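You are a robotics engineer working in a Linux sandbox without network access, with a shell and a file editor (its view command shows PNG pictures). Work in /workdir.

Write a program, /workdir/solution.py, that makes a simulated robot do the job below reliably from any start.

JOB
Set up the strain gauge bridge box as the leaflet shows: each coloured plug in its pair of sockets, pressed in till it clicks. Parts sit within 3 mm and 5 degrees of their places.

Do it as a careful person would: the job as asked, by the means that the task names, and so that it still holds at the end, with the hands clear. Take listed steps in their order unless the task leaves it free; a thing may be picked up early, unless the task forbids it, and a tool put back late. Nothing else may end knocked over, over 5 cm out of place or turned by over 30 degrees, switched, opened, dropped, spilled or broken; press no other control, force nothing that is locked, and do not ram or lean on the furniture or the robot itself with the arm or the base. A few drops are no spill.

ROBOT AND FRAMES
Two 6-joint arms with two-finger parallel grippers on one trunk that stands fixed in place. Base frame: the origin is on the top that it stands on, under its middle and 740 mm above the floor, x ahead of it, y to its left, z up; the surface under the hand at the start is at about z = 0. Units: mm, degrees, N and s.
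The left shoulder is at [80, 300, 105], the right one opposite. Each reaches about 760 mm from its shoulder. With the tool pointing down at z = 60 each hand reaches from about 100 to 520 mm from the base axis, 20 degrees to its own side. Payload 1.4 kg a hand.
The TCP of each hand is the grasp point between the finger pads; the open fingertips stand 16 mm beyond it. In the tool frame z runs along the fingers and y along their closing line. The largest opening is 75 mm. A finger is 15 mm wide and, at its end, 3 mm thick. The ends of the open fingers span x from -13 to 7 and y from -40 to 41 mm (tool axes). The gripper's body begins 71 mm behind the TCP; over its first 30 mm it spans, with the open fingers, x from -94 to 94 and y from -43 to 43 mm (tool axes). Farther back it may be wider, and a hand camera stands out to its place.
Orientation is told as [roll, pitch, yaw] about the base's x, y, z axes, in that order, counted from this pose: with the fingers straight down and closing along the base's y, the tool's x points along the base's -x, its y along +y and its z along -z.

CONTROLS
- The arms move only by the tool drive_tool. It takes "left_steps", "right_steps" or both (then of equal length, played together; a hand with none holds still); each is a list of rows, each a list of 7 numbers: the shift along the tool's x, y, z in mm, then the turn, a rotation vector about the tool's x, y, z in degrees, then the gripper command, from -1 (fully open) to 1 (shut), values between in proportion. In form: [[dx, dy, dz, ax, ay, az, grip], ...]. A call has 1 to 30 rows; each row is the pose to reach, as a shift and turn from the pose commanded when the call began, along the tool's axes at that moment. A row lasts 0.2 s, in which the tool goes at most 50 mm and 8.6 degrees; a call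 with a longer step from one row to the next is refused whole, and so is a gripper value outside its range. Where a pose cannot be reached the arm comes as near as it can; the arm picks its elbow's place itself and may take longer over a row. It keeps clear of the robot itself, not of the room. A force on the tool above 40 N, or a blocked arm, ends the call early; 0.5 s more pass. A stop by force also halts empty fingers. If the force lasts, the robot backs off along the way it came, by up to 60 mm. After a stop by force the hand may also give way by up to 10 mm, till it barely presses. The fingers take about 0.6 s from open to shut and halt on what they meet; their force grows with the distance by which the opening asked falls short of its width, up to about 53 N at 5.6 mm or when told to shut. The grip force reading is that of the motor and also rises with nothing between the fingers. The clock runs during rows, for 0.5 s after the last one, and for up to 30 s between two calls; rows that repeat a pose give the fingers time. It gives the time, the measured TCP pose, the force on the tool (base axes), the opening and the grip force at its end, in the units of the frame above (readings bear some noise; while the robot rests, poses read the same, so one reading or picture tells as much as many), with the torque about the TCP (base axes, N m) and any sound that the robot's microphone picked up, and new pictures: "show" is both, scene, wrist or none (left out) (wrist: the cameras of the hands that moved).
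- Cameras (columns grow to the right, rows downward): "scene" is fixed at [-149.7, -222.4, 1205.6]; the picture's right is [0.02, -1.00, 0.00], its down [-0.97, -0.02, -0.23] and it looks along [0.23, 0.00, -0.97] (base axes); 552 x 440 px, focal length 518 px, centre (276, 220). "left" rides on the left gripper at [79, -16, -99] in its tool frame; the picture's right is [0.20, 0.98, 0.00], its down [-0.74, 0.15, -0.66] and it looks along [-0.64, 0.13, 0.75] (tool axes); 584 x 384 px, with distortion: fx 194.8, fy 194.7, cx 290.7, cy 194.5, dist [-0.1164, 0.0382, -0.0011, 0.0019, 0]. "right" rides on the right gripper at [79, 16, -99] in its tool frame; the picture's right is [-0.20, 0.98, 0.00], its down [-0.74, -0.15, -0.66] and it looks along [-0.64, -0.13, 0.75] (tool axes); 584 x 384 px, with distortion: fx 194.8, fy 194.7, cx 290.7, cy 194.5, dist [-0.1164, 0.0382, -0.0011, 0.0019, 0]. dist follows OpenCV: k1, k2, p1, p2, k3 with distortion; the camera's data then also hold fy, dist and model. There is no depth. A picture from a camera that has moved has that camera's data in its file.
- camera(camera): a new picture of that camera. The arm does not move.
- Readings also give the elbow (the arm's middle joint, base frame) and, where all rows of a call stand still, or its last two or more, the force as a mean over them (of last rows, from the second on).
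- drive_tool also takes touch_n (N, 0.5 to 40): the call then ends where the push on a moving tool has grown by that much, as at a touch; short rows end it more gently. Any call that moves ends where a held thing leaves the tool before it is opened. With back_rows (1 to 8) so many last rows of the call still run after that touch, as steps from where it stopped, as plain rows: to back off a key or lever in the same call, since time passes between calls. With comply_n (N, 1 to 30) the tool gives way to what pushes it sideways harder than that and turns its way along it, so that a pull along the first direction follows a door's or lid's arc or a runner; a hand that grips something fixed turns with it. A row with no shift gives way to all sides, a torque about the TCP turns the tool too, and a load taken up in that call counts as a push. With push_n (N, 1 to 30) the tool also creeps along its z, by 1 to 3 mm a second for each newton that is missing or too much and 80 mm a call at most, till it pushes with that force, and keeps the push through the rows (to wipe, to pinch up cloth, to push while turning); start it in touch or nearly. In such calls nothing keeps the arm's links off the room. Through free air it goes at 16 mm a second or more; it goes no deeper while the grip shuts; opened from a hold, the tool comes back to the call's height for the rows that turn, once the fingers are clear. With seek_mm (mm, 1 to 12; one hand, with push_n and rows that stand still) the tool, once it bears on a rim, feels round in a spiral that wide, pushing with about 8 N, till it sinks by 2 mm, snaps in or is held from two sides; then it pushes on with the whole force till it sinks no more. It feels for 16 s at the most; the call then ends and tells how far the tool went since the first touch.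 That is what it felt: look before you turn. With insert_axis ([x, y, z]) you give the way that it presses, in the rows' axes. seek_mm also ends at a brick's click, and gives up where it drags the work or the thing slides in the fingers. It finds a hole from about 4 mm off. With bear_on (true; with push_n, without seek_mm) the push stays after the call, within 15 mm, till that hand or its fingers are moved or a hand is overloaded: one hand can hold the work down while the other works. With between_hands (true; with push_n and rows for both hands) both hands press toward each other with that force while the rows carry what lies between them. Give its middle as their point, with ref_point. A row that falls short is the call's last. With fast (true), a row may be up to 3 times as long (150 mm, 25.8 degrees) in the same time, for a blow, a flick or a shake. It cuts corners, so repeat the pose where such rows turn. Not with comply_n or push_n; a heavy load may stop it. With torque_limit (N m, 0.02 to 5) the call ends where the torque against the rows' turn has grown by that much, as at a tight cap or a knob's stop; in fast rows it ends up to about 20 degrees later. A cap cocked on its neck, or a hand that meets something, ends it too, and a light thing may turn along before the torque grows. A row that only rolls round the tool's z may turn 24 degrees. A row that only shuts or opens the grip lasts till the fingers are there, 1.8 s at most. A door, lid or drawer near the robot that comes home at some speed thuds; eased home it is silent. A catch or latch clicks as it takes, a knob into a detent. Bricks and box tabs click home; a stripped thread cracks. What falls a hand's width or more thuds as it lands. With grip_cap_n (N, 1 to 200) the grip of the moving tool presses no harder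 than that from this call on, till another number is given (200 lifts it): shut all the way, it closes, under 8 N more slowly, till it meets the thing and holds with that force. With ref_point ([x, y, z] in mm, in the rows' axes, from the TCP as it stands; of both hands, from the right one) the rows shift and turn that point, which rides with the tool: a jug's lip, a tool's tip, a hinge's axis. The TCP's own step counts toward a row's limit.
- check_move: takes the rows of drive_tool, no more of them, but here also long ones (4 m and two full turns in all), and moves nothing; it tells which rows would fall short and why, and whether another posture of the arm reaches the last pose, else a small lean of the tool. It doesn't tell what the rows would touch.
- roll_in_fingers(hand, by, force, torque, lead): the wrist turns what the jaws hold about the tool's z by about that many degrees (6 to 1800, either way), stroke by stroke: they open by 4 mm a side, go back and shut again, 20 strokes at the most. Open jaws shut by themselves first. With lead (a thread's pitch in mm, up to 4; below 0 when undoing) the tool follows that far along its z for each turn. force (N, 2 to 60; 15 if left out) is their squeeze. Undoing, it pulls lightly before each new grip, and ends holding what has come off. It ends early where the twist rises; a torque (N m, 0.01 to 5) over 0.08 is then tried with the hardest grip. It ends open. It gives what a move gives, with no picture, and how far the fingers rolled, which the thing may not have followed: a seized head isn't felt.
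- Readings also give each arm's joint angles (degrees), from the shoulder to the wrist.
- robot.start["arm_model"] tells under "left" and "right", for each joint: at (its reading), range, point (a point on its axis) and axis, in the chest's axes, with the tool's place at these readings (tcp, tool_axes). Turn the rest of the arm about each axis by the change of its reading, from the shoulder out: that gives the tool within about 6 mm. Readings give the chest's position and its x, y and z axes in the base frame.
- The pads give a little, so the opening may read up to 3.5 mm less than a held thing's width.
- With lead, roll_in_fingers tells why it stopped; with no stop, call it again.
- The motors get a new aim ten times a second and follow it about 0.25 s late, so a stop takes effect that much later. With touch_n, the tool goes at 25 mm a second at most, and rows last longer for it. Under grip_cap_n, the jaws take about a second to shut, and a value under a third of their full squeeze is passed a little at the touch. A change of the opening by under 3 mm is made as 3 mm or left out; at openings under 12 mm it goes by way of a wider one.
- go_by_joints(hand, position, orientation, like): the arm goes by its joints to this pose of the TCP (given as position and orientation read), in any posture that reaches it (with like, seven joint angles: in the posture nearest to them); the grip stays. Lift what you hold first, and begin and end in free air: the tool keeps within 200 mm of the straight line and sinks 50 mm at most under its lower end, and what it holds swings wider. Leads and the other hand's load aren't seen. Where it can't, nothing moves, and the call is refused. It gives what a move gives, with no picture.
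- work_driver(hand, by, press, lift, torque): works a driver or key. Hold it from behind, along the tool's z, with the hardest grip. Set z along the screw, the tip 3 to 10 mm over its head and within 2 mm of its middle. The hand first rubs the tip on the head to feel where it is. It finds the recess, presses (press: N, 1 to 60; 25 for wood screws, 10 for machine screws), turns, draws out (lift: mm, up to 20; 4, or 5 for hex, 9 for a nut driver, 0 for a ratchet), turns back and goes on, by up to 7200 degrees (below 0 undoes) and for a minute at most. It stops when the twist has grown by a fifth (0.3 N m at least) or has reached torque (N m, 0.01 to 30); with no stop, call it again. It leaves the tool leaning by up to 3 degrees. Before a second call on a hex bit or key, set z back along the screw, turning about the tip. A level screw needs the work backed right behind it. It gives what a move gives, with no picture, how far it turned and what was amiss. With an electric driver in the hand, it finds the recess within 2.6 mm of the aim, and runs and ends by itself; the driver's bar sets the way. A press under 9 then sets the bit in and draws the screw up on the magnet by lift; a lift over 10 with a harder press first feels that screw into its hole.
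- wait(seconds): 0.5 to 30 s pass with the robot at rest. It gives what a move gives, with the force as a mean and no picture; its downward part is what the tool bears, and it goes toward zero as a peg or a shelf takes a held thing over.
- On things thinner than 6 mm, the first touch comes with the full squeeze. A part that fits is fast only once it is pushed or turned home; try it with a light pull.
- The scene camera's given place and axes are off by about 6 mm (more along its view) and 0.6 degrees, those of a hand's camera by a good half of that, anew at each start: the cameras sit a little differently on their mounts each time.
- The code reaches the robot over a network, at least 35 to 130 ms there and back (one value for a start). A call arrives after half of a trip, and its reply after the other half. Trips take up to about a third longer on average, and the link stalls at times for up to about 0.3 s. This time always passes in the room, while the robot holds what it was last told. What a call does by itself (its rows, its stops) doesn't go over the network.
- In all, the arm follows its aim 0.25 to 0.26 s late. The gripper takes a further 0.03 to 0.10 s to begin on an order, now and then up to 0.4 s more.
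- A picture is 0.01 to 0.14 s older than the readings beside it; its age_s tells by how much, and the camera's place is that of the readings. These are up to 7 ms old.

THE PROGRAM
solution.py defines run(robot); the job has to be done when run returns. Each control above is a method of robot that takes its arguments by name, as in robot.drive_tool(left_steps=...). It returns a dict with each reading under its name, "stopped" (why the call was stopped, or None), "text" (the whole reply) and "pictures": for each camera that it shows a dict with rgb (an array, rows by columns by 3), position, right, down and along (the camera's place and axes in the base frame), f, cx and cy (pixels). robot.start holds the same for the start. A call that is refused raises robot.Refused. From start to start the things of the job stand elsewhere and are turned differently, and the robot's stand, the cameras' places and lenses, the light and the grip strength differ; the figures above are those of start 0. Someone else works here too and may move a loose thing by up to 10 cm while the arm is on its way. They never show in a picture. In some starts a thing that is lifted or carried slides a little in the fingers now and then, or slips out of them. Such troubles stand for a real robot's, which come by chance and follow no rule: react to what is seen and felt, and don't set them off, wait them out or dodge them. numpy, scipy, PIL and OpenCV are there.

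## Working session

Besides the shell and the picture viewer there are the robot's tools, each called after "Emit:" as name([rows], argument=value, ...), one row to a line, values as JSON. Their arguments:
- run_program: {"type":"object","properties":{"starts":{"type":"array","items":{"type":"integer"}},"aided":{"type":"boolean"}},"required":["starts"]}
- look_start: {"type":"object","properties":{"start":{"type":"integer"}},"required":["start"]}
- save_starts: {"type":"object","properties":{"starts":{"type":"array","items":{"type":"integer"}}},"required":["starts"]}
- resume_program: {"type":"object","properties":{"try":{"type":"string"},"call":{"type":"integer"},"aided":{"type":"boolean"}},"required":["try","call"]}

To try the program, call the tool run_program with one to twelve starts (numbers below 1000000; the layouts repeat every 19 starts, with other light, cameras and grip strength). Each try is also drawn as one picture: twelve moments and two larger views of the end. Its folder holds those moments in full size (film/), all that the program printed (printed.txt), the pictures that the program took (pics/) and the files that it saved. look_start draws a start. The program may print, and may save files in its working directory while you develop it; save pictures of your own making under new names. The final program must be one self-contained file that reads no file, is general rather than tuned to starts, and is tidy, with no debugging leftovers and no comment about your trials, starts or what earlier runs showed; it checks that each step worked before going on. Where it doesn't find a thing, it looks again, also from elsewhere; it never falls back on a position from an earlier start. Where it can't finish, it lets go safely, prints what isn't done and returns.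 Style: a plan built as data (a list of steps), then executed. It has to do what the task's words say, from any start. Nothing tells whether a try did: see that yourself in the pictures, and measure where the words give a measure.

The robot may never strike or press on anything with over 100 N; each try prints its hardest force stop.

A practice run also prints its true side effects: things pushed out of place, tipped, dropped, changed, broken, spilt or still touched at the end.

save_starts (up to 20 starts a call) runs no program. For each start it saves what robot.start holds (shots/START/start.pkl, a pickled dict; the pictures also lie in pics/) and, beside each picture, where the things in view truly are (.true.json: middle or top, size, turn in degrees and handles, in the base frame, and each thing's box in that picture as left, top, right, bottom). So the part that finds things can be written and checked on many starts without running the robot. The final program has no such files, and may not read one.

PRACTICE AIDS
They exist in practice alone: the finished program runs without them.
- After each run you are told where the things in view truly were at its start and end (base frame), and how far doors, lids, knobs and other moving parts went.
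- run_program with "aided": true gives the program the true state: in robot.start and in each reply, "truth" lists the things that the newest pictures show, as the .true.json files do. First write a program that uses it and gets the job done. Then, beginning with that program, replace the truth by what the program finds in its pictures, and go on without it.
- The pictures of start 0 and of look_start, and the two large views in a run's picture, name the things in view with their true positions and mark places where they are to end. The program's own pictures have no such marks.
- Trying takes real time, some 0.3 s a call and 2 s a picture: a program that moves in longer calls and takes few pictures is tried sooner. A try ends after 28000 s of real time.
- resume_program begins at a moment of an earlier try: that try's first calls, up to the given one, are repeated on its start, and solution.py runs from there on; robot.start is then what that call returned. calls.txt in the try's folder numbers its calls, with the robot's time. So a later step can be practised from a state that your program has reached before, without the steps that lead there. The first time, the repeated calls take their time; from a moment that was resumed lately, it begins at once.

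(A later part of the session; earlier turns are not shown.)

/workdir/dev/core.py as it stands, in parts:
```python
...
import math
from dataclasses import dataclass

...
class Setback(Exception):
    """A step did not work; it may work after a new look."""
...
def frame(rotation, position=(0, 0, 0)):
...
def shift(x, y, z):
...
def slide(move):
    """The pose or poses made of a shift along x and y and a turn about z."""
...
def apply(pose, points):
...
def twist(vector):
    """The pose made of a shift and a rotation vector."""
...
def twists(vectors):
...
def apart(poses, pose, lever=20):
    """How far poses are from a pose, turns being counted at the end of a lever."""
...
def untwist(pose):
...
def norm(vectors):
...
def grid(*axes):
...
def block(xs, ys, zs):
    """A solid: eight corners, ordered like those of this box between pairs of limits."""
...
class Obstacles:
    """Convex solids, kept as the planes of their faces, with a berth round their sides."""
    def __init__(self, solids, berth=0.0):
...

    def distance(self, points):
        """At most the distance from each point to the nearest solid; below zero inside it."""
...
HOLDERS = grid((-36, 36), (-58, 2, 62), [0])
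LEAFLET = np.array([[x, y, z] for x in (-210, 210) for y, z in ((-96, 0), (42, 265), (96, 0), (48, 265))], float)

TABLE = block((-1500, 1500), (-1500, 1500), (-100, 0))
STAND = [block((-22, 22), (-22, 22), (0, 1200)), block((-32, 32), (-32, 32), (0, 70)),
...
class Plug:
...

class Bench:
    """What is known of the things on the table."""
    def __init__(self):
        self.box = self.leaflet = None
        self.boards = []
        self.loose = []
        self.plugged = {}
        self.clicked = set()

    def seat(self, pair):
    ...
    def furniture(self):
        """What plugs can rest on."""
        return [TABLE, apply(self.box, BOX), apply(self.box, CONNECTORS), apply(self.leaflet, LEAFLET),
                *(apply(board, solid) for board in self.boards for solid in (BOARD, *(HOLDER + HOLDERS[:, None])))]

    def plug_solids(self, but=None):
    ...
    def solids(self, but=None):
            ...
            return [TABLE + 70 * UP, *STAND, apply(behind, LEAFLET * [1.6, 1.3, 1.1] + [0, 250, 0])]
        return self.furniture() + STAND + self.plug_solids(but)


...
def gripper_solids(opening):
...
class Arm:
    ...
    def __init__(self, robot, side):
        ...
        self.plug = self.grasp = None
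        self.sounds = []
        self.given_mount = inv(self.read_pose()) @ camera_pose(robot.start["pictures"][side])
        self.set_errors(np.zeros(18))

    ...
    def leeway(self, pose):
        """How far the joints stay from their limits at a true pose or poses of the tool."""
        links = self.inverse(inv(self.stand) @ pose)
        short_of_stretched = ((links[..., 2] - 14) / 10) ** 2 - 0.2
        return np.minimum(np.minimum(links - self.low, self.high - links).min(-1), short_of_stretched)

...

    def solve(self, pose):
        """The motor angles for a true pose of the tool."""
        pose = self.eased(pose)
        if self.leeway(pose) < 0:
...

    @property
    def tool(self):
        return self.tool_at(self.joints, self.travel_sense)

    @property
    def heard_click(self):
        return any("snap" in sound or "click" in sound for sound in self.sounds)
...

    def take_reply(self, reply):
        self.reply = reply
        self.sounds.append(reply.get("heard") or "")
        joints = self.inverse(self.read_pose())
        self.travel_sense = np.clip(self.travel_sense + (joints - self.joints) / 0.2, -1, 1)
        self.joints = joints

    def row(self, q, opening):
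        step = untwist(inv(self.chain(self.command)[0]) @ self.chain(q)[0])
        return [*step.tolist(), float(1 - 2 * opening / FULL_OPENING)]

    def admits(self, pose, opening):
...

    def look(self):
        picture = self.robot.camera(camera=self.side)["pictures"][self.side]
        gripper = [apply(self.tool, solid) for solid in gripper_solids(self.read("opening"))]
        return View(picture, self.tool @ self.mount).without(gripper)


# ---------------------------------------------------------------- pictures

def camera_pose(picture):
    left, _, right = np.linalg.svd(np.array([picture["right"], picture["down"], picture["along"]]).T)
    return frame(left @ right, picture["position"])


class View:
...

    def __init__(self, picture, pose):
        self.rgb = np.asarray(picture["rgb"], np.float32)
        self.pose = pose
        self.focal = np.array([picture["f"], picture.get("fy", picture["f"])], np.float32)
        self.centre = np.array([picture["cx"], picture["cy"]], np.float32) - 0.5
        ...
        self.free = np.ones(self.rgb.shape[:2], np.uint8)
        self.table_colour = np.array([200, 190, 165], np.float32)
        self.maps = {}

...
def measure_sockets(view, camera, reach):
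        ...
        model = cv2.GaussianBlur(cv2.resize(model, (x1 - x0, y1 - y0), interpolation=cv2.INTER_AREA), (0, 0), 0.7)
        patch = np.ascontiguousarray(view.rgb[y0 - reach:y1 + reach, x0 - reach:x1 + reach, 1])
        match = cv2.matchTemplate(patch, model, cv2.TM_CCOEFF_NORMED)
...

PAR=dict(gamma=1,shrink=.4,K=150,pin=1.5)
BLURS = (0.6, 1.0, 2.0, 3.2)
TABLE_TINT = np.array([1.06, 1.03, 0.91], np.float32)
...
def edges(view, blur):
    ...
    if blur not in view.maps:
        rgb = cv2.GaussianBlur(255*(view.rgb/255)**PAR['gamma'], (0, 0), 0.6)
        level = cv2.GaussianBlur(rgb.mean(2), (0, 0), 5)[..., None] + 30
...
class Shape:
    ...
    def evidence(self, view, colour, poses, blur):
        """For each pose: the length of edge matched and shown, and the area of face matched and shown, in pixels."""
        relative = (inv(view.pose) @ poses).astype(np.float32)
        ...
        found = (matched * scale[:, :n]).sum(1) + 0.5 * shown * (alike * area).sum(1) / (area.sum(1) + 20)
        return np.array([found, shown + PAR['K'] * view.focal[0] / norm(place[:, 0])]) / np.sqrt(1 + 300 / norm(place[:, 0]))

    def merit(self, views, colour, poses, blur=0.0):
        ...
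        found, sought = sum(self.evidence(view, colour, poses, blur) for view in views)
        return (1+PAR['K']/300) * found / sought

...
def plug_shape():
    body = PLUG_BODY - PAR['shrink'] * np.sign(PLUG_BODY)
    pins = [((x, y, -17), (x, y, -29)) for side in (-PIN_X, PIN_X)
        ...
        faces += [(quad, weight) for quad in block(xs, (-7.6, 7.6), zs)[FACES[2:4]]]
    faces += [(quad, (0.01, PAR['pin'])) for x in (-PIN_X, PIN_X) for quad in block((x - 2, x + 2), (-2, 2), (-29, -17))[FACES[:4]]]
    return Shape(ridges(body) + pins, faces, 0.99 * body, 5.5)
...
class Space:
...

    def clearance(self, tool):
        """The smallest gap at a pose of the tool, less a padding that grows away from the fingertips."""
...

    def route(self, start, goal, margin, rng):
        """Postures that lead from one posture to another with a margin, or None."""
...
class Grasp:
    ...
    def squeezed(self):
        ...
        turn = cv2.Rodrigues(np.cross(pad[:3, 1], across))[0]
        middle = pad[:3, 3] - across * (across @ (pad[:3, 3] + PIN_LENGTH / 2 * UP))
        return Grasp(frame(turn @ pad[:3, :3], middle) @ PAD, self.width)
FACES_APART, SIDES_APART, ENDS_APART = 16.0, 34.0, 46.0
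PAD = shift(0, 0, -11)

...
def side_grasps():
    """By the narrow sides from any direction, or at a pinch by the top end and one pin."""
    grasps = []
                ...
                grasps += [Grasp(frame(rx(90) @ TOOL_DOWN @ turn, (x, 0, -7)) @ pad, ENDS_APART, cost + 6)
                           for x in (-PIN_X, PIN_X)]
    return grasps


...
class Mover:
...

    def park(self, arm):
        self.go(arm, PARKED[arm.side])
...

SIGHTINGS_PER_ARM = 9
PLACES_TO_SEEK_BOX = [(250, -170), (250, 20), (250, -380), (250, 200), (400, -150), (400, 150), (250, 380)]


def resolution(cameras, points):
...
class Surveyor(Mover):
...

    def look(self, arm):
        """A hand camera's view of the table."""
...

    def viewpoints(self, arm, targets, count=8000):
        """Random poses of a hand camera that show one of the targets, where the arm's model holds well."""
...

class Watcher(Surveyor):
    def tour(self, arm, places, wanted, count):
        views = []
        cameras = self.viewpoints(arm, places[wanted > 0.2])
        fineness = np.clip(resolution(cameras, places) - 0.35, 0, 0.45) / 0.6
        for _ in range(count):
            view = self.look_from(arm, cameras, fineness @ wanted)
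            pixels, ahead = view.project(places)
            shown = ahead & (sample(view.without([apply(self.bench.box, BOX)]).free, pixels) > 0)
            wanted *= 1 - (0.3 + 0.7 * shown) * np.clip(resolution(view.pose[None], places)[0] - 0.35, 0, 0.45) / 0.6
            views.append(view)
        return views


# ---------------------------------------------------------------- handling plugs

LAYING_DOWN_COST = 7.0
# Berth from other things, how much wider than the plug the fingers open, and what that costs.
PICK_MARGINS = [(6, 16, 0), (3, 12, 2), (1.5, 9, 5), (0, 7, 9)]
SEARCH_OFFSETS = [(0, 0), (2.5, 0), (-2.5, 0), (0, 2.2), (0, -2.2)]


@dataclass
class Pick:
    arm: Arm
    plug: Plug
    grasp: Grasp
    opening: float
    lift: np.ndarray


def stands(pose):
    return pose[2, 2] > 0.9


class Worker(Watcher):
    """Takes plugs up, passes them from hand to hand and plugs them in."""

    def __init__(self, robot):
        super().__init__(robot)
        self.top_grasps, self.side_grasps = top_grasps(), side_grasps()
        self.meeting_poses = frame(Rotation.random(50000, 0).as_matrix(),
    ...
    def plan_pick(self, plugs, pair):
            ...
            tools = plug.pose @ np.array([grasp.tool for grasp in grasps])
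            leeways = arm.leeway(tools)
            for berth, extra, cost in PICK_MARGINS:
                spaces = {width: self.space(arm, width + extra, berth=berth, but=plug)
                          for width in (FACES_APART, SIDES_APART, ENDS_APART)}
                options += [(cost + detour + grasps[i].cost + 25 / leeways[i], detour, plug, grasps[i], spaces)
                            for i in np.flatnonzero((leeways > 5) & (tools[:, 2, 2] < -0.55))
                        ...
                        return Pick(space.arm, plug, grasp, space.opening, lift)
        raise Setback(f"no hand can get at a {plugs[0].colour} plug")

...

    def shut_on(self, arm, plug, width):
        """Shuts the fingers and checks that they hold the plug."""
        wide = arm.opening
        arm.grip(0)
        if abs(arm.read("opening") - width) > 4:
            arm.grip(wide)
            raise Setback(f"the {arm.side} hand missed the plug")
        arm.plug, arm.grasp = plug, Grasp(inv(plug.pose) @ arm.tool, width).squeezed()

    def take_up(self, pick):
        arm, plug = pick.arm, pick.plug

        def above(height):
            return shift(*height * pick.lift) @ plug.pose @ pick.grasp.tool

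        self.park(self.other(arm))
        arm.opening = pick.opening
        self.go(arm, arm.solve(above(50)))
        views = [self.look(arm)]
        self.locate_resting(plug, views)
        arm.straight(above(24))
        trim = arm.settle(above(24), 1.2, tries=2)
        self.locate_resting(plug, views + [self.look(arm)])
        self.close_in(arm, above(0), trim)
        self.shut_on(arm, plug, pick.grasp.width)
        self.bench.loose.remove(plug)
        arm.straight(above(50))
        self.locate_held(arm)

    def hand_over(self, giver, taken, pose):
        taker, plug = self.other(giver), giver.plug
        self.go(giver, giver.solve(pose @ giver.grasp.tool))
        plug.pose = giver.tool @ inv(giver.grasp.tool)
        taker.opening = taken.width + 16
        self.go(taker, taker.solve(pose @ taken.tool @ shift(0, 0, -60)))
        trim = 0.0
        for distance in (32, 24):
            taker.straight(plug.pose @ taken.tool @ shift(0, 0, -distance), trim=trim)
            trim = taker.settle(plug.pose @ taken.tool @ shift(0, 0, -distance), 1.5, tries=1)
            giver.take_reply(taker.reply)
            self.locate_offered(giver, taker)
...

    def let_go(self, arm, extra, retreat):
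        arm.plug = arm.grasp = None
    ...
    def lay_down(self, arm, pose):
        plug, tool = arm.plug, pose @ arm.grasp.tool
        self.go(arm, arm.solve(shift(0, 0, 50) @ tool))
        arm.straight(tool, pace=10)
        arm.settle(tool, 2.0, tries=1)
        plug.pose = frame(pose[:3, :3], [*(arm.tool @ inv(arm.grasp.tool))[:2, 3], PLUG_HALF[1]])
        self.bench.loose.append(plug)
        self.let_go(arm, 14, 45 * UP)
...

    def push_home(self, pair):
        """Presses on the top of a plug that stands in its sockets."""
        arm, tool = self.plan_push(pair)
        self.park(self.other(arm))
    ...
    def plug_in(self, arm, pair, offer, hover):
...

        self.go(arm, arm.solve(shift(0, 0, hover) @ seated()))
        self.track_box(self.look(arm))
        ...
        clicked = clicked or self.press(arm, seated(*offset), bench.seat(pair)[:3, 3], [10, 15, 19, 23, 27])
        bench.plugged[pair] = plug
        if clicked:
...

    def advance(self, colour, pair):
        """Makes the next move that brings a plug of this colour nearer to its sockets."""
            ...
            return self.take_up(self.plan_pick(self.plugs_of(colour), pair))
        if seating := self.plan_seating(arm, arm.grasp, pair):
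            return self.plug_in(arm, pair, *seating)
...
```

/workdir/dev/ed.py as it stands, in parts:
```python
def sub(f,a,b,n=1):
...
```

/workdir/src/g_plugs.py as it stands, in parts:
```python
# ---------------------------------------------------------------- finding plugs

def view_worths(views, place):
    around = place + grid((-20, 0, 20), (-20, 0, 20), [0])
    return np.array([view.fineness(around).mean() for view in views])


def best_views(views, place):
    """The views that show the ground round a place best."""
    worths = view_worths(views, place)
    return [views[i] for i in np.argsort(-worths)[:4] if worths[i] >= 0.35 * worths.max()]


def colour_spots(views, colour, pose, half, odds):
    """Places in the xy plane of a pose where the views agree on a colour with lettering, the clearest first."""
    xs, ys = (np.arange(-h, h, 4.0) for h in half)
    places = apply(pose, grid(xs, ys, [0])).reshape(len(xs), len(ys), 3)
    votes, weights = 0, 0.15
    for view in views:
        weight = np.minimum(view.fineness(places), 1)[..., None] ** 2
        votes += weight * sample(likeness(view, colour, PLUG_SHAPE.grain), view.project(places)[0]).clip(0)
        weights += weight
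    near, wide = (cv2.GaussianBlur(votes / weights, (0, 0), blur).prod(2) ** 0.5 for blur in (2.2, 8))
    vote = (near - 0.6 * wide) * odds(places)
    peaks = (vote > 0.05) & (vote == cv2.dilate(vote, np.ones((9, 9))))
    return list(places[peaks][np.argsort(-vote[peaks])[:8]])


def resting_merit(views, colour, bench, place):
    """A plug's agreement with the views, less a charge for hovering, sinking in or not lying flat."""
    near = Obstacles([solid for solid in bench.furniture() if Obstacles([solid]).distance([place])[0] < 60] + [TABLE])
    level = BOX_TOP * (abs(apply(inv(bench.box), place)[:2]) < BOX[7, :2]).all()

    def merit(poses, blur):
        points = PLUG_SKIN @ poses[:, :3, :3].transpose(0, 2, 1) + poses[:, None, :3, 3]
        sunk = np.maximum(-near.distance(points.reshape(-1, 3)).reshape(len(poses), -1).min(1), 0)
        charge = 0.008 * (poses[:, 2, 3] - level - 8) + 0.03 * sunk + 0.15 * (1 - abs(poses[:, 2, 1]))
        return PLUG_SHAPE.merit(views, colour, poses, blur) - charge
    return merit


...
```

```bash
cd /workdir && cp -r src /tmp/src_old && cat > /tmp/e.py <<'E'
from ed import *
sub('f_',"PAR=dict(gamma=1,shrink=.4,K=150,pin=1.5)\n","")
sub('f_',"255*(view.rgb/255)**PAR['gamma']","view.rgb")
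sub('f_',"PAR['shrink']","0.75")
sub('f_','''(0.01, PAR['pin'])) for x in (-PIN_X, PIN_X) for quad''','''(0.01, 1.5)) for x in (-PIN_X, PIN_X)
              for quad''')
sub('f_','''        return np.array([found, shown + PAR['K'] * view.focal[0] / norm(place[:, 0])]) / np.sqrt(1 + 300 / norm(place[:, 0]))
''','''        nearness = view.focal[0] / norm(place[:, 0])
        return np.array([1.5 * found, shown + 150 * nearness]) / np.sqrt(1 + 1.5 * nearness)
''')
sub('f_',"(1+PAR['K']/300) * found","found")
sub('f_','"""For each pose: the length of edge matched and shown, and the area of face matched and shown, in pixels."""','"""For each pose: how much of the shape is found in a view, and how much is sought there."""')

sub('a_','''    def distance(self, points):''','''    def between(self, a, b):
        """For each solid, whether it may come between two points."""
        return (self.normals @ np.float32([a, b]).T - self.offsets).min(2).max(0) < 5

    def distance(self, points):''')

sub('b_','''        self.boards = []
        self.loose = []
        self.plugged = {}
        self.clicked = set()
''','''        self.boards, self.holders, self.loose = [], [], []
        self.plugged, self.clicked = {}, set()
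        self.mapped = False
''')
sub('b_','''*(apply(board, solid) for board in self.boards for solid in (BOARD, *(HOLDER + HOLDERS[:, None])))]''','''*(apply(board, BOARD) for board in self.boards), *(apply(holder, HOLDER) for holder in self.holders)]''')
sub('b_','''        return self.furniture() + STAND + self.plug_solids(but)
''','''        return self.furniture() + STAND + self.plug_solids(but) + ([] if self.mapped else [TABLE + 70 * UP])

    def views_of(self, place, views, but=None):
        """The views that show a place best, with whatever stands before it masked out."""
        solids = np.array(self.furniture()[1:] + self.plug_solids(but))
        solids = solids[solids[..., 2].max(1) > place[2] + 3]
        walls = Obstacles(solids)
        return best_views([view.without(solids[walls.between(place, view.pose[:3, 3])])
                           for view in best_views(views, place, 8)], place, 4)
''')

cut('c_','    def take_reply','    def row(','''    def take_reply(self, reply):
        self.reply = reply
        self.sounds.append(reply.get("heard") or "")
        self.take_pose(self.read_pose())

    def take_pose(self, read_pose):
        joints = self.inverse(read_pose)
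        self.travel_sense = np.clip(self.travel_sense + (joints - self.joints) / 0.2, -1, 1)
        self.joints = joints

''')
cut('c_','    def look(self)',None,'''    def look(self):
        """The hand camera's view past the fingers, once the arm has come to rest."""
        for _ in range(4):
            before = self.tool
            picture = self.robot.camera(camera=self.side)["pictures"][self.side]
            self.take_pose(camera_pose(picture) @ inv(self.given_mount))
            if apart(self.tool, before) < 1.3:
                break
        gripper = [apply(self.tool, solid) for solid in gripper_solids(self.read("opening"))]
        return View(picture, self.tool @ self.mount, self.table_colour).without(gripper)


''')
sub('c_','''        self.sounds = []
''','''        self.sounds = []
        self.table_colour = 180 * TABLE_TINT
''')
sub('c_','''    @property
    def heard_click''','''    @property
    def held_pose(self):
        return self.tool @ inv(self.grasp.tool)

    @property
    def heard_click''')
sub('d_','def __init__(self, picture, pose):','def __init__(self, picture, pose, table_colour):')
sub('d_','''        self.table_colour = np.array([200, 190, 165], np.float32)
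''','')
sub('d_','self.pose = pose\n','self.pose, self.table_colour = pose, table_colour\n')

open('/workdir/src/g_plugs.py','w').write('''# ---------------------------------------------------------------- finding plugs

IN_HOLDER = shift(0, 0, HOLDER[7, 2] + PLUG_HALF[2])
STANDING_SPREAD = (1.5, 1.5, 0.7, 0.5, 0.5, 1.5)
LYING_SPREAD = (1.2, 1.2, 1.2, 2, 2, 2)


def view_worths(views, place):
    around = place + grid((-22, 0, 22), (-22, 0, 22), [5])
    return np.array([view.fineness(around).mean() for view in views])


def best_views(views, place, count):
    """The views that show the ground round a place best."""
    worths = view_worths(views, place)
    return [views[i] for i in np.argsort(-worths)[:count] if worths[i] >= 0.4 * worths.max()]


def colour_spots(views, colour, places, odds):
    """Those of a 4 mm grid of places where the views agree on a colour with lettering, the clearest first."""
    votes, weights = 0, 0.15
    for view in views:
        weight = np.minimum(view.fineness(places), 1)[..., None] ** 2
        votes += weight * (sample(likeness(view, colour, PLUG_SHAPE.grain), view.project(places)[0]) - [0.3, -0.2]).clip(0)
        weights += weight
    near, wide = (cv2.GaussianBlur(votes / weights * odds[..., None], (0, 0), blur).prod(2) ** 0.5 for blur in (2.2, 8))
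    vote = near - 0.6 * wide
    peaks = (vote > 0.03) & (vote == cv2.dilate(vote, np.ones((9, 9))))
    return list(places[peaks][np.argsort(-vote[peaks])])


def resting_merit(views, colour, bench, place):
    """A plug's agreement with the views, less a charge for hovering, sinking in or not lying flat."""
    near = Obstacles([solid for solid in bench.furniture() if Obstacles([solid]).distance([place])[0] < 60] + [TABLE])
    level = BOX_TOP * (place[2] > BOX_TOP)

    def merit(poses, blur):
        points = PLUG_SKIN @ poses[:, :3, :3].transpose(0, 2, 1) + poses[:, None, :3, 3]
        sunk = np.maximum(-near.distance(points.reshape(-1, 3)).reshape(len(poses), -1).min(1), 0)
        charge = 0.006 * (poses[:, 2, 3] - level - 8) + 0.02 * sunk + 0.1 * (1 - abs(poses[:, 2, 1]))
        return PLUG_SHAPE.merit(views, colour, poses, blur) - charge
    return merit


def fit_lying_plug(views, colour, bench, place, rng, effort=1):
    """The best pose of a plug that lies in any way near a place, and its merit."""
    merit = resting_merit(views, colour, bench, place)
    ways = rng.choice([rx(90)] * 6 + [rx(70), rx(110), ry(90), rx(180)], 800 * effort)
    starts = frame(rz(rng.uniform(0, 360, len(ways))) @ ways, rng.normal(place, (7, 7, 4), (len(ways), 3)))
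    pose, worth = climb(merit, starts, [3, 3, 3, 6, 6, 6], rng, keep=2 * effort, rounds=6)
    for _ in range(2 * effort - 2):
        pose, worth = climb(merit, pose @ frame(ry(np.arange(0, 360, 90))), [2, 2, 2, 6, 4, 6], rng, keep=4, rounds=8)
    return pose, worth


def refit_plug(views, colour, pose, spread, rng):
    """The pose of a plug that may be off by about `spread`, or now and then by far more, and its merit."""
    def merit(poses, blur):
        off = inv(pose) @ poses
        moves = np.c_[off[:, :3, 3], Rotation.from_matrix(off[:, :3, :3]).as_rotvec(degrees=True)] / spread
        return PLUG_SHAPE.merit(views, colour, poses, blur) - 0.04 * np.log1p((moves ** 2).sum(1) / 6)

    starts = pose @ twists(rng.normal(size=(500, 6)) * spread * np.linspace(0, 3, 500)[:, None])
    return climb(merit, starts, 0.7 * np.array(spread), rng, keep=3)


def seek_on_table(shape, colour, views, around, half, rng, known=()):
    """The best pose of a thing that stands on the table within a range of shifts and turns, and its merit."""
    starts = np.array([*known, *(around @ slide(rng.uniform(-1, 1, (2500, 3)) * half))])
    return climb(functools.partial(shape.merit, views, colour), starts, [10, 10, 0, 0, 0, 4], rng, keep=5, rounds=12)


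''')
sub('b_','LEAFLET = ','BOARD_LABEL = block((-36, 36), (-104, -86), (0, 8))\nLEAFLET = ')

cut('j_','    def look(self, arm)','    def viewpoints','''    def look(self, arm, at_plug=False):
        """A hand camera's view without the robot and, unless that is what it looks at, without a held plug."""
        view = arm.look().without(STAND + arm.solids()[:2] + self.other(arm).solids())
        bare = view.without([apply(hand.held_pose, solid) for hand in self.arms if hand.plug
                             for solid in (1.05 * PLUG_BODY, PLUG_PINS)])
        if self.bench.box is not None:
            ground = GROUND[(norm(GROUND - self.bench.box[:3, 3]) < 420) & (GROUND[:, 0] < 650)]
            ground = ground[bare.without([apply(self.bench.box, BOX)]).fineness(ground) > 0.3]
            if len(ground) > 40:
                colours = sample(view.rgb, view.project(ground)[0]) + 1
                warmth = colours @ [0.5, 0.5, -1]
                arm.table_colour = np.median(colours[warmth >= np.percentile(warmth, 55)], 0)
                view.table_colour = bare.table_colour = arm.table_colour
        return view if at_plug else bare

''')
sub('j_','SIGHTINGS_PER_ARM = 9\n','SIGHTINGS_PER_ARM = 9\nGROUND = grid(range(-30, 750, 30), range(-840, 841, 30), [0])\n')
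cut('j_','class Watcher',None,'''class Watcher(Surveyor):
    """Finds the things on the table and keeps track of them."""

    def odds(self, places):
        """How likely a plug is to lie at these places."""
        reach = np.min([norm(places - arm.foot) for arm in self.arms], 0)
        return np.clip((650 - norm(places - self.bench.box[:3, 3])) / 250, 0.15, 1) * (reach < 700)

    def missing(self):
        """The colours of the plugs whose whereabouts are not known, the easiest to tell first."""
        known = {*self.bench.loose, *self.bench.plugged.values(), *(arm.plug for arm in self.arms if arm.plug)}
        colours = Counter(WIRING.values()) - Counter(plug.colour for plug in known)
        return sorted(colours, key=lambda colour: (colour not in HUES, colour))

    def look_best(self, targets, merit, count):
        """The view of greatest merit; the arm that is out already is preferred."""
        options = [(arm, cameras, merit(cameras)) for arm in self.arms
                   if len(cameras := self.viewpoints(arm, targets, count))]
        return self.look_from(*max(options, key=lambda o: o[2].max() * (0.75 if self.is_parked(o[0]) else 1)))

    def tour(self, wanted, count):
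        """Views that cover the wanted parts of the ground; `wanted` falls where they do."""
        def gain(fineness):
            return np.clip(fineness - 0.35, 0, 0.45) / 0.6

        views = []
        for _ in range(count):
            chosen = wanted > 0.2 * wanted.max()
            places = GROUND[chosen]
            view = self.look_best(places, lambda cameras: gain(resolution(cameras, places)) @ wanted[chosen], 8000)
            shown = view.without([apply(self.bench.box, BOX)]).shows(GROUND)
            wanted *= 1 - (0.4 + 0.6 * shown) * gain(resolution(view.pose[None], GROUND)[0])
            views.append(view)
        return views

    def study(self, place, views, need, but=None):
        """Adds close views from different sides till a place is seen well; gives the best views of it."""
        walls = Obstacles(self.bench.furniture()[1:] + STAND + self.bench.plug_solids(but))
        around = place + grid((-35, 35), (-35, 35), [0])
        taken = [view.pose[:3, 3] for view in views if norm(view.pose[:3, 3] - place) < 260]

        def merit(cameras):
            rays = cameras[:, :3, 3] - place
            sight = np.min([walls.distance(place + part * rays) for part in (0.15, 0.25, 0.4, 0.6, 0.8)], 0)
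            novelty = np.min([norm(cameras[:, :3, 3] - other) for other in [place, *taken]], 0)
            return resolution(cameras, around).min(1).clip(0, 1.1) * (sight / 12).clip(0.1, 1) * (novelty / 110).clip(0, 1)

        for _ in range(3):
            if views and (view_worths(self.bench.views_of(place, views, but), place).clip(0, 1) ** 2).sum() > need:
                break
            views.append(self.look_best([place], merit, 40000))
            taken.append(views[-1].pose[:3, 3])
        return self.bench.views_of(place, views, but)

    def map_furniture(self, views):
        bench, rng = self.bench, self.rng
        box, merit = seek_on_table(BOX_SHAPE, "white", views, bench.box, (120, 120, 35), rng, [bench.box])
        if merit > 0.5 and apart(box, bench.box, 100) > 4:
            bench.box = box
        views = [view.without([apply(box, BOX)]) for view in views]
        fits = [seek_on_table(BOARD_SHAPE, "grey", views, box @ shift(x, 25, 0), (130, 170, 40), rng, bench.boards[i:i + 1])
                for i, x in enumerate((-280, 280))]
        fits.append(seek_on_table(LEAFLET_SHAPE, "white", views, box @ shift(0, 290, 0), (170, 150, 30), rng,
                                  [bench.leaflet] if bench.boards else []))
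        if min(merit, *(fit[1] for fit in fits)) < 0.35:
            raise Setback("box, boards and leaflet are not all to be seen")
        *bench.boards, bench.leaflet = (fit[0] for fit in fits)
        # The resistor board, on the right, has no holder in its far corner.
        bench.holders = [board @ shift(*holder) for board in bench.boards for holder in HOLDERS][:-1]

    def find_standing_plugs(self, views, stations):
        for station in stations:
            shown = self.bench.views_of(station[:3, 3], views)
            merit, colour = max([(0, "")] + [(PLUG_SHAPE.merit(shown, colour, station[None], 2.0)[0], colour)
                                             for colour in self.missing()])
            if merit > DOUBTFUL:
                shown = self.study(station[:3, 3], views, 0.7)
                self.consider(colour, *refit_plug(shown, colour, station, STANDING_SPREAD, self.rng))

    def find_lying_plugs(self, views, colour, on_box):
        bench = self.bench
        places = grid(range(-60, 760, 4), range(-860, 860, 4), [3])
        box = apply(bench.box, BOX)
        clutter = [apply(holder, 1.2 * HOLDER - 10 * UP) for holder in bench.holders]
        clutter += [apply(board, BOARD_LABEL) for board in bench.boards]
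        open_ground = Obstacles([box]).distance(places) < 0 if on_box else Obstacles(clutter).distance(places) > 0
        odds = (self.odds(places) * open_ground).reshape(-1, 430)
        places = places.reshape(-1, 430, 3) + (10 + BOX_TOP * on_box) * UP
        known = [apply(bench.leaflet, LEAFLET), *bench.plug_solids()] + ([] if on_box else bench.furniture()[1:3])
        spots = colour_spots([view.without(known) for view in views], colour, places, odds)[:6]
        guesses = [fit_lying_plug(bench.views_of(spot, views), colour, bench, spot, self.rng) for spot in spots]
        for pose, merit in sorted(guesses, key=lambda guess: -guess[1]):
            if merit > DOUBTFUL and colour in self.missing() and self.is_vacant(pose):
                shown = self.study(pose[:3, 3], views, 1.5)
                self.consider(colour, *fit_lying_plug(shown, colour, bench, pose[:3, 3], self.rng, effort=2))

    def is_vacant(self, pose):
        return all(apart(plug.pose, pose, 0) > 15 for plug in self.bench.loose)

    def consider(self, colour, pose, merit):
        if merit > SURE and self.is_vacant(pose):
            self.bench.loose.append(Plug(colour, pose))

    def survey(self):
        """Maps the table afresh, looking on and on as long as plugs are missing."""
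        bench = self.bench
        covered = [apply(bench.box, BOX), apply(bench.box, LEAFLET + [0, 330, 0])]
        wanted = self.odds(GROUND) * np.where(Obstacles(covered).distance(GROUND + UP) > 0, 1, 0.2)
        views = self.tour(wanted, 8)
        self.map_furniture(views)
        bench.loose = []
        for attempt in range(4):
            seats = [bench.seat(pair) @ shift(0, 0, 4) for pair in WIRING if attempt and pair not in bench.plugged]
            self.find_standing_plugs(views, [holder @ IN_HOLDER for holder in bench.holders] + seats)
            for on_box in (False, True)[:attempt + 1]:
                for colour in self.missing():
                    self.find_lying_plugs(views, colour, on_box)
            if not self.missing() or attempt == 3:
                break
            views += self.tour(wanted, 3)
        bench.mapped = True

    def lost(self, what):
        self.bench.mapped = False
        return Setback(f"{what} is not where it was")

    def locate_resting(self, plug, views):
        """Corrects the pose of a loose plug; raises Setback if it lies quite otherwise."""
        place = plug.pose[:3, 3]
        views = self.bench.views_of(place, views, plug)
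        spread = STANDING_SPREAD if stands(plug.pose) else LYING_SPREAD
        pose, merit = refit_plug(views, plug.colour, plug.pose, spread, self.rng)
        if not stands(pose) and (other := fit_lying_plug(views, plug.colour, self.bench, place, self.rng, 2))[1] > merit + 0.1:
            pose, merit = other
        if merit < DOUBTFUL:
            raise self.lost(f"the {plug.colour} plug")
        moved, plug.pose = apart(pose, plug.pose), pose
        if moved > 7:
            raise Setback(f"the {plug.colour} plug has moved")

    def locate_held(self, arm):
        """Corrects the grasp by what the hand's camera shows; gives the view past the plug."""
        if arm.read("opening") < LEAST_HOLD:
            raise Setback(f"the {arm.side} hand has lost the plug")
        view, across = self.look(arm, at_plug=True), abs(arm.grasp.tool[:3, 1])
        pose, _ = refit_plug([view], arm.plug.colour, arm.held_pose, np.r_[2 - 1.5 * across, 0.4 + 4 * across], self.rng)
        arm.grasp = Grasp(inv(pose) @ arm.tool, arm.grasp.width).squeezed()
        return view.without([apply(pose, 1.05 * PLUG_BODY), apply(pose, PLUG_PINS)])

    def locate_offered(self, giver, taker):
        """The pose of the plug in the giver's hand, as the taker sees it."""
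        view = self.look(taker, at_plug=True)
        giver.take_reply(taker.reply)
        pose, _ = refit_plug([view], giver.plug.colour, giver.held_pose, (1.3, 1.3, 1.3, 1, 1, 1), self.rng)
        if apart(pose, giver.held_pose) > 8:
            raise Setback("the hands do not agree on where the plug is")
        return pose

    def check_box(self, view):
        """Raises Setback if a view shows the box elsewhere."""
        box = self.bench.box
        here, anywhere = (seek_on_table(BOX_SHAPE, "white", [view], box, half, self.rng, [box])
                          for half in ((1, 1, 0), (110, 110, 30)))
        if apart(anywhere[0], box, 100) > 7 and anywhere[1] > max(0.5, BOX_SHAPE.merit([view], "white", box[None], 2.0)[0] + 0.2):
            raise self.lost("the box")

    def track_box(self, view, pair):
        """Corrects the box's place by the free sockets near a pair."""
        bench = self.bench
        view, camera = view.without(bench.plug_solids()), inv(bench.box) @ view.pose
        numbers, pixels = measure_sockets(view, camera, 6)
        near = norm(apply(bench.box, SOCKETS[numbers]) - bench.seat(pair)[:3, 3]) < 85
        if near.any():
            misses = view.on_level(pixels[near], BOX_TOP, camera) - SOCKETS[numbers[near]]
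            bench.box = bench.box @ shift(*np.median(misses, 0).clip(-4, 4))


''')
sub('j_','SIGHTINGS_PER_ARM = 9\n','SIGHTINGS_PER_ARM = 9\n# Merits from which on something may be a plug, and is one.\nDOUBTFUL, SURE = 0.25, 0.45\n')
sub('a_','from dataclasses','from collections import Counter\nfrom dataclasses')
sub('b_','''class Bench''','''def stands(pose):
    return pose[2, 2] > 0.9


class Bench''')
sub('k_','''def stands(pose):
    return pose[2, 2] > 0.9


''','')
sub('b_','''TABLE = block''','''# The leaflet's steps 2 to 7, two plugs each, in their order.
WIRING = {(1, "bridge"): "black", (1, "dummy"): "blue",
          (1, "shunt"): "yellow", (1, "gain"): "white",
          (2, "bridge"): "black", (2, "dummy"): "green",
          (2, "shunt"): "red", (2, "gain"): "orange",
          (3, "bridge"): "black", (3, "shunt"): "red",
          (3, "gain"): "white"}

TABLE = block''')
sub('i_','''    def park(self''','''    def is_parked(self, arm):
        return abs(arm.command - PARKED[arm.side]).max() < 1

    def park(self''')

cut('h_','    def clearance','    def route','''    def gaps(self, tool):
        """The smallest gap to things, less a padding that grows away from the fingertips, and to the robot itself."""
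        arm = self.arm
        gap = (self.obstacles.distance(apply(tool, self.hand)) - self.padding).min()
        if gap < -60:
            return gap, gap
        links = np.vstack([apply(pose, points) for pose, points in zip(arm.links(tool)[1:], LINK_SKINS[1:])])
        # The robot keeps clear of itself by its own readings.
        read = arm.chain(arm.motors(tool))[0]
        hand = apply(read, self.hand)
        own = min(UPPER_ARM_CORE.distance(apply(inv(arm.links(read)[0]), hand)).min(),
                  STAND_OBSTACLES.distance(np.vstack([hand, links])).min() - 10)
        return min(gap, self.obstacles.distance(links).min() - 8), own

    def clearance(self, tool):
        return min(self.gaps(tool))

    def clear_line(self, start, goal, gap):
        """Whether the tool can go straight between two poses. Near the robot itself, the robot is asked."""
        arm, move, tight = self.arm, untwist(inv(start) @ goal), []
        for part in (0, 1, 0.15, 0.35, 0.65):
            pose = arm.eased(start @ twist(move * part))
            if arm.leeway(pose) < 2 or min(gaps := self.gaps(pose)) < gap:
                return False
            tight.append((gaps[1], part, pose))
        return all(own > 26 or arm.admits(pose, self.opening) for own, _, pose in sorted(tight)[:3])

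''')
sub('c_','''        links = self.inverse(inv(self.stand) @ pose)
        return links - self.deviation(links - self.errors[:6])
''','''        return self.motors(pose)
''')
sub('c_','''    def solve(self, pose):
        """The motor angles for a true pose of the tool."""
''','''    def motors(self, pose):
        """The motor angles for a true pose of the tool."""
        links = self.inverse(inv(self.stand) @ pose)
        return links - self.deviation(links - self.errors[:6])

    def solve(self, pose):
''')
sub('h_','''(pad[:3, 3] + PIN_LENGTH / 2 * UP))''','''(pad[:3, 3] + (self.width / 2 - PLUG_HALF[2]) * UP))''')
sub('h_','''PAD = shift''','''LEAST_HOLD = 10.0
PAD = shift''')
sub('h_','''                           for x in (-PIN_X, PIN_X)]
''','''                           for x in (-PIN_X, PIN_X)]
            grasps.append(Grasp(frame(TOOL_DOWN @ turn) @ pad, FACES_APART, cost + 6))
''')
sub('h_','or at a pinch by the top end and one pin."""','or at a pinch by the top end and one pin, or by the faces."""')

sub('k_','''        self.top_grasps, self''','''        self.tried = []
        self.top_grasps, self''')
sub('k_','''            leeways = arm.leeway(tools)
            for berth''','''            leeways = arm.leeway(tools)
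            costs = sum((8 * np.exp(-apart(tools, tool) / 25) for tool in self.tried), [grasp.cost for grasp in grasps] + 0 * leeways)
            for berth''')
sub('k_','detour + grasps[i].cost + 25','detour + costs[i] + 25')
cut('k_','    def shut_on','    def let_go','''    def shut_on(self, arm, plug, width):
        """Shuts the fingers and checks that they hold the plug."""
        wide = arm.opening
        arm.grip(0)
        if width == ENDS_APART and arm.read("opening") < 38:
            width -= PIN_LENGTH
        if abs(arm.read("opening") - width) > 4:
            arm.grip(wide)
            raise Setback(f"the {arm.side} hand missed the plug")
        arm.plug, arm.grasp = plug, Grasp(inv(plug.pose) @ arm.tool, width).squeezed()

    def take_up(self, pick):
        arm, plug = pick.arm, pick.plug

        def above(height):
            return shift(*height * pick.lift) @ plug.pose @ pick.grasp.tool

        self.tried.append(above(0))
        self.park(self.other(arm))
        arm.opening = pick.opening
        self.go(arm, arm.solve(above(50)))
        views = [self.look(arm)]
        self.check_box(views[0])
        self.locate_resting(plug, views)
        arm.straight(above(24))
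        trim = arm.settle(above(24), 1.2, tries=2)
        self.locate_resting(plug, views + [self.look(arm)])
        self.close_in(arm, above(0), trim)
        self.shut_on(arm, plug, pick.grasp.width)
        self.bench.loose.remove(plug)
        arm.straight(above(50))
        self.locate_held(arm)

    def hand_over(self, giver, taken, pose):
        taker, plug = self.other(giver), giver.plug
        self.go(giver, giver.solve(pose @ giver.grasp.tool))
        self.locate_held(giver)
        if gap_between_hands(giver, giver.grasp, taker, taken) < 1 or apart(giver.held_pose, pose) > 20:
            raise Setback("the plug has slid in the fingers")
        plug.pose, trim = giver.held_pose, 0.0
        taker.opening = taken.width + 16
        self.go(taker, taker.solve(plug.pose @ taken.tool @ shift(0, 0, -60)))
        for distance in (32, 24):
            taker.straight(plug.pose @ taken.tool @ shift(0, 0, -distance), trim=trim)
            trim = taker.settle(plug.pose @ taken.tool @ shift(0, 0, -distance), 1.5, tries=1)
            plug.pose = self.locate_offered(giver, taker)
        self.close_in(taker, plug.pose @ taken.tool, trim)
        self.shut_on(taker, plug, taken.width)
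        self.let_go(giver, 12, -50 * giver.tool[:3, 2])
        self.park(giver)
        self.locate_held(taker)

''')
sub('k_','''        plug, tool = arm.plug, pose @ arm.grasp.tool
        self.go(arm, arm.solve(shift(0, 0, 50) @ tool))
''','''        plug, tool = arm.plug, pose @ arm.grasp.tool
        self.go(arm, arm.solve(shift(0, 0, 50) @ tool))
        self.check_box(self.locate_held(arm))
        if apart(pose @ arm.grasp.tool, tool) > 5:
            raise Setback("the plug has slid in the fingers")
''')
sub('k_','[*(arm.tool @ inv(arm.grasp.tool))[:2, 3], PLUG_HALF[1]]','[*arm.held_pose[:2, 3], PLUG_HALF[1]]')
cut('k_','    def push_home','        arm, tool = self.plan_push','''    def stands_proud(self, pair, views):
        """Whether a plug is short of home in its sockets; raises Setback if it is not in them."""
        bench, halfway = self.bench, self.bench.seat(pair) @ shift(0, 0, 2.5)
        shown = self.study(apply(halfway, 8 * UP), views, 1.3, but=pair)
        pose, merit = refit_plug(shown, WIRING[pair], halfway, (1, 1, 3, 1, 1, 1), self.rng)
        if merit < DOUBTFUL or apart(pose, halfway) > 8:
            if pair in bench.clicked:
                return False
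            del bench.plugged[pair]
            raise self.lost(f"the {WIRING[pair]} plug")
        return pose[2, 3] > halfway[2, 3]

    def push_home(self, pair):
        """Presses on the top of a plug that stands in its sockets."""
''')
cut('k_','        self.go(arm, arm.solve(shift(0, 0, hover)','        bench.plugged[pair] = plug','''        planned = seated()
        self.go(arm, arm.solve(shift(0, 0, hover) @ planned))
        view = self.locate_held(arm)
        self.check_box(view)
        self.track_box(view, pair)
        if apart(seated(), planned, 50) > 7:
            raise Setback("the plug has slid in the fingers")
        for offset in SEARCH_OFFSETS:
            arm.drive([arm.solve(shift(0, 0, 24) @ seated())], pace=12)
            self.track_box(self.locate_held(arm), pair)
            arm.straight(shift(0, 0, 19) @ seated(*offset), pace=6)
            trim = arm.settle(shift(0, 0, 18) @ seated(*offset), 0.7)
            arm.straight(shift(0, 0, 10) @ seated(*offset), pace=3, trim=trim)
            clicked = self.press(arm, seated(*offset), bench.seat(pair)[:3, 3], [5, 11])
            if clicked or arm.tool[2, 3] - seated()[2, 3] < 9.5:
                break
        else:
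            arm.drive([arm.solve(shift(0, 0, hover) @ seated())], pace=12)
            raise Setback("the pins did not find their sockets")
        clicked = clicked or self.press(arm, seated(*offset), bench.seat(pair)[:3, 3], [15, 19, 23, 27])
''')
cut('k_','    def advance','        if seating :=','''    def advance(self, pair):
        """Makes the next move that brings a plug nearer to its pair of sockets."""
        bench, arm = self.bench, next((arm for arm in self.arms if arm.plug), None)
        if not bench.mapped:
            return self.survey()
        if pair in bench.plugged:
            proud = self.stands_proud(pair, [])
            self.push_home(pair)
            return proud or bench.clicked.add(pair)
        if arm is None:
            plugs = [plug for plug in bench.loose if plug.colour == WIRING[pair]]
            if not plugs:
                raise self.lost(f"the {WIRING[pair]} plug")
            return self.take_up(self.plan_pick(plugs, pair))
        self.park(self.other(arm))
''')
sub('k_','''        raise Setback(f"no hand can get at a {plugs[0].colour} plug")''','''        self.bench.mapped = False
        raise Setback(f"no hand can get at a {plugs[0].colour} plug")''')
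open('/workdir/src/l_job.py','w').write('''# ---------------------------------------------------------------- the job

ATTEMPTS = 12


class Job(Worker):
    """The steps of the plan, and what is done between two attempts at one."""

    def fit_plug(self, pair):
        for _ in range(12):
            self.advance(pair)
            if pair in self.bench.clicked:
                self.tried.clear()
                return
        raise Setback("no grip leads to the sockets")

    def check_plugs(self):
        """Looks at every plug once more, and presses on any that stands proud."""
        views = []
        for pair in [pair for pair in WIRING if self.stands_proud(pair, views)]:
            self.push_home(pair)

    def withdraw(self):
        """Lays down what a hand still holds and parks both arms."""
        for arm in self.arms:
            if arm.plug:
                self.set_aside(arm)
        for arm in self.arms:
            self.park(arm)

    def recover(self):
        """Notes a plug that has left the fingers; lifts the hands if things may be anywhere."""
        for arm in self.arms:
            arm.take_reply(arm.robot.wait(seconds=0.5))
            if arm.plug and arm.read("opening") < LEAST_HOLD:
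                arm.plug = arm.grasp = None
                self.bench.mapped = False
        if self.bench.boards and not self.bench.mapped:
            self.bench.mapped = True
            try:
                for arm in sorted(self.arms, key=lambda arm: bool(arm.plug)):
                    self.park(arm)
            finally:
                self.bench.mapped = False

    def carry_out(self, step):
        """Attempts a step till it has worked; gives whether it has."""
        for attempt in range(ATTEMPTS):
            try:
                if attempt:
                    self.recover()
                step.action(self, *step.arguments)
                return True
            except (Setback, self.arms[0].robot.Refused) as setback:
                print(f"{step.text}: {setback}")
        return False


@dataclass
class Step:
    text: str
    action: Callable
    arguments: tuple = ()


PLAN = [Step("lift the hands", Job.draw_back),
        Step("find the box", Job.find_box),
        Step("calibrate the arms", Job.calibrate),
        Step("map the table", Job.survey),
        *(Step(f"plug {colour} into {column} {row}", Job.fit_plug, ((row, column),))
          for (row, column), colour in WIRING.items()),
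        Step("check the plugs", Job.check_plugs),
        Step("clear the hands", Job.withdraw)]


def run(robot):
    job = Job(robot)
    for number, step in enumerate(PLAN):
        if not job.carry_out(step):
            job.carry_out(PLAN[-1])
            print("Not done:", "; ".join(left.text for left in PLAN[number:-1] or [step]))
            return
    print("The bridge box is set up.")
''')
sub('a_','from dataclasses','from collections.abc import Callable\nfrom dataclasses')
E
./py /tmp/e.py && ./py -c "import core"
```

```text
(no output)
```

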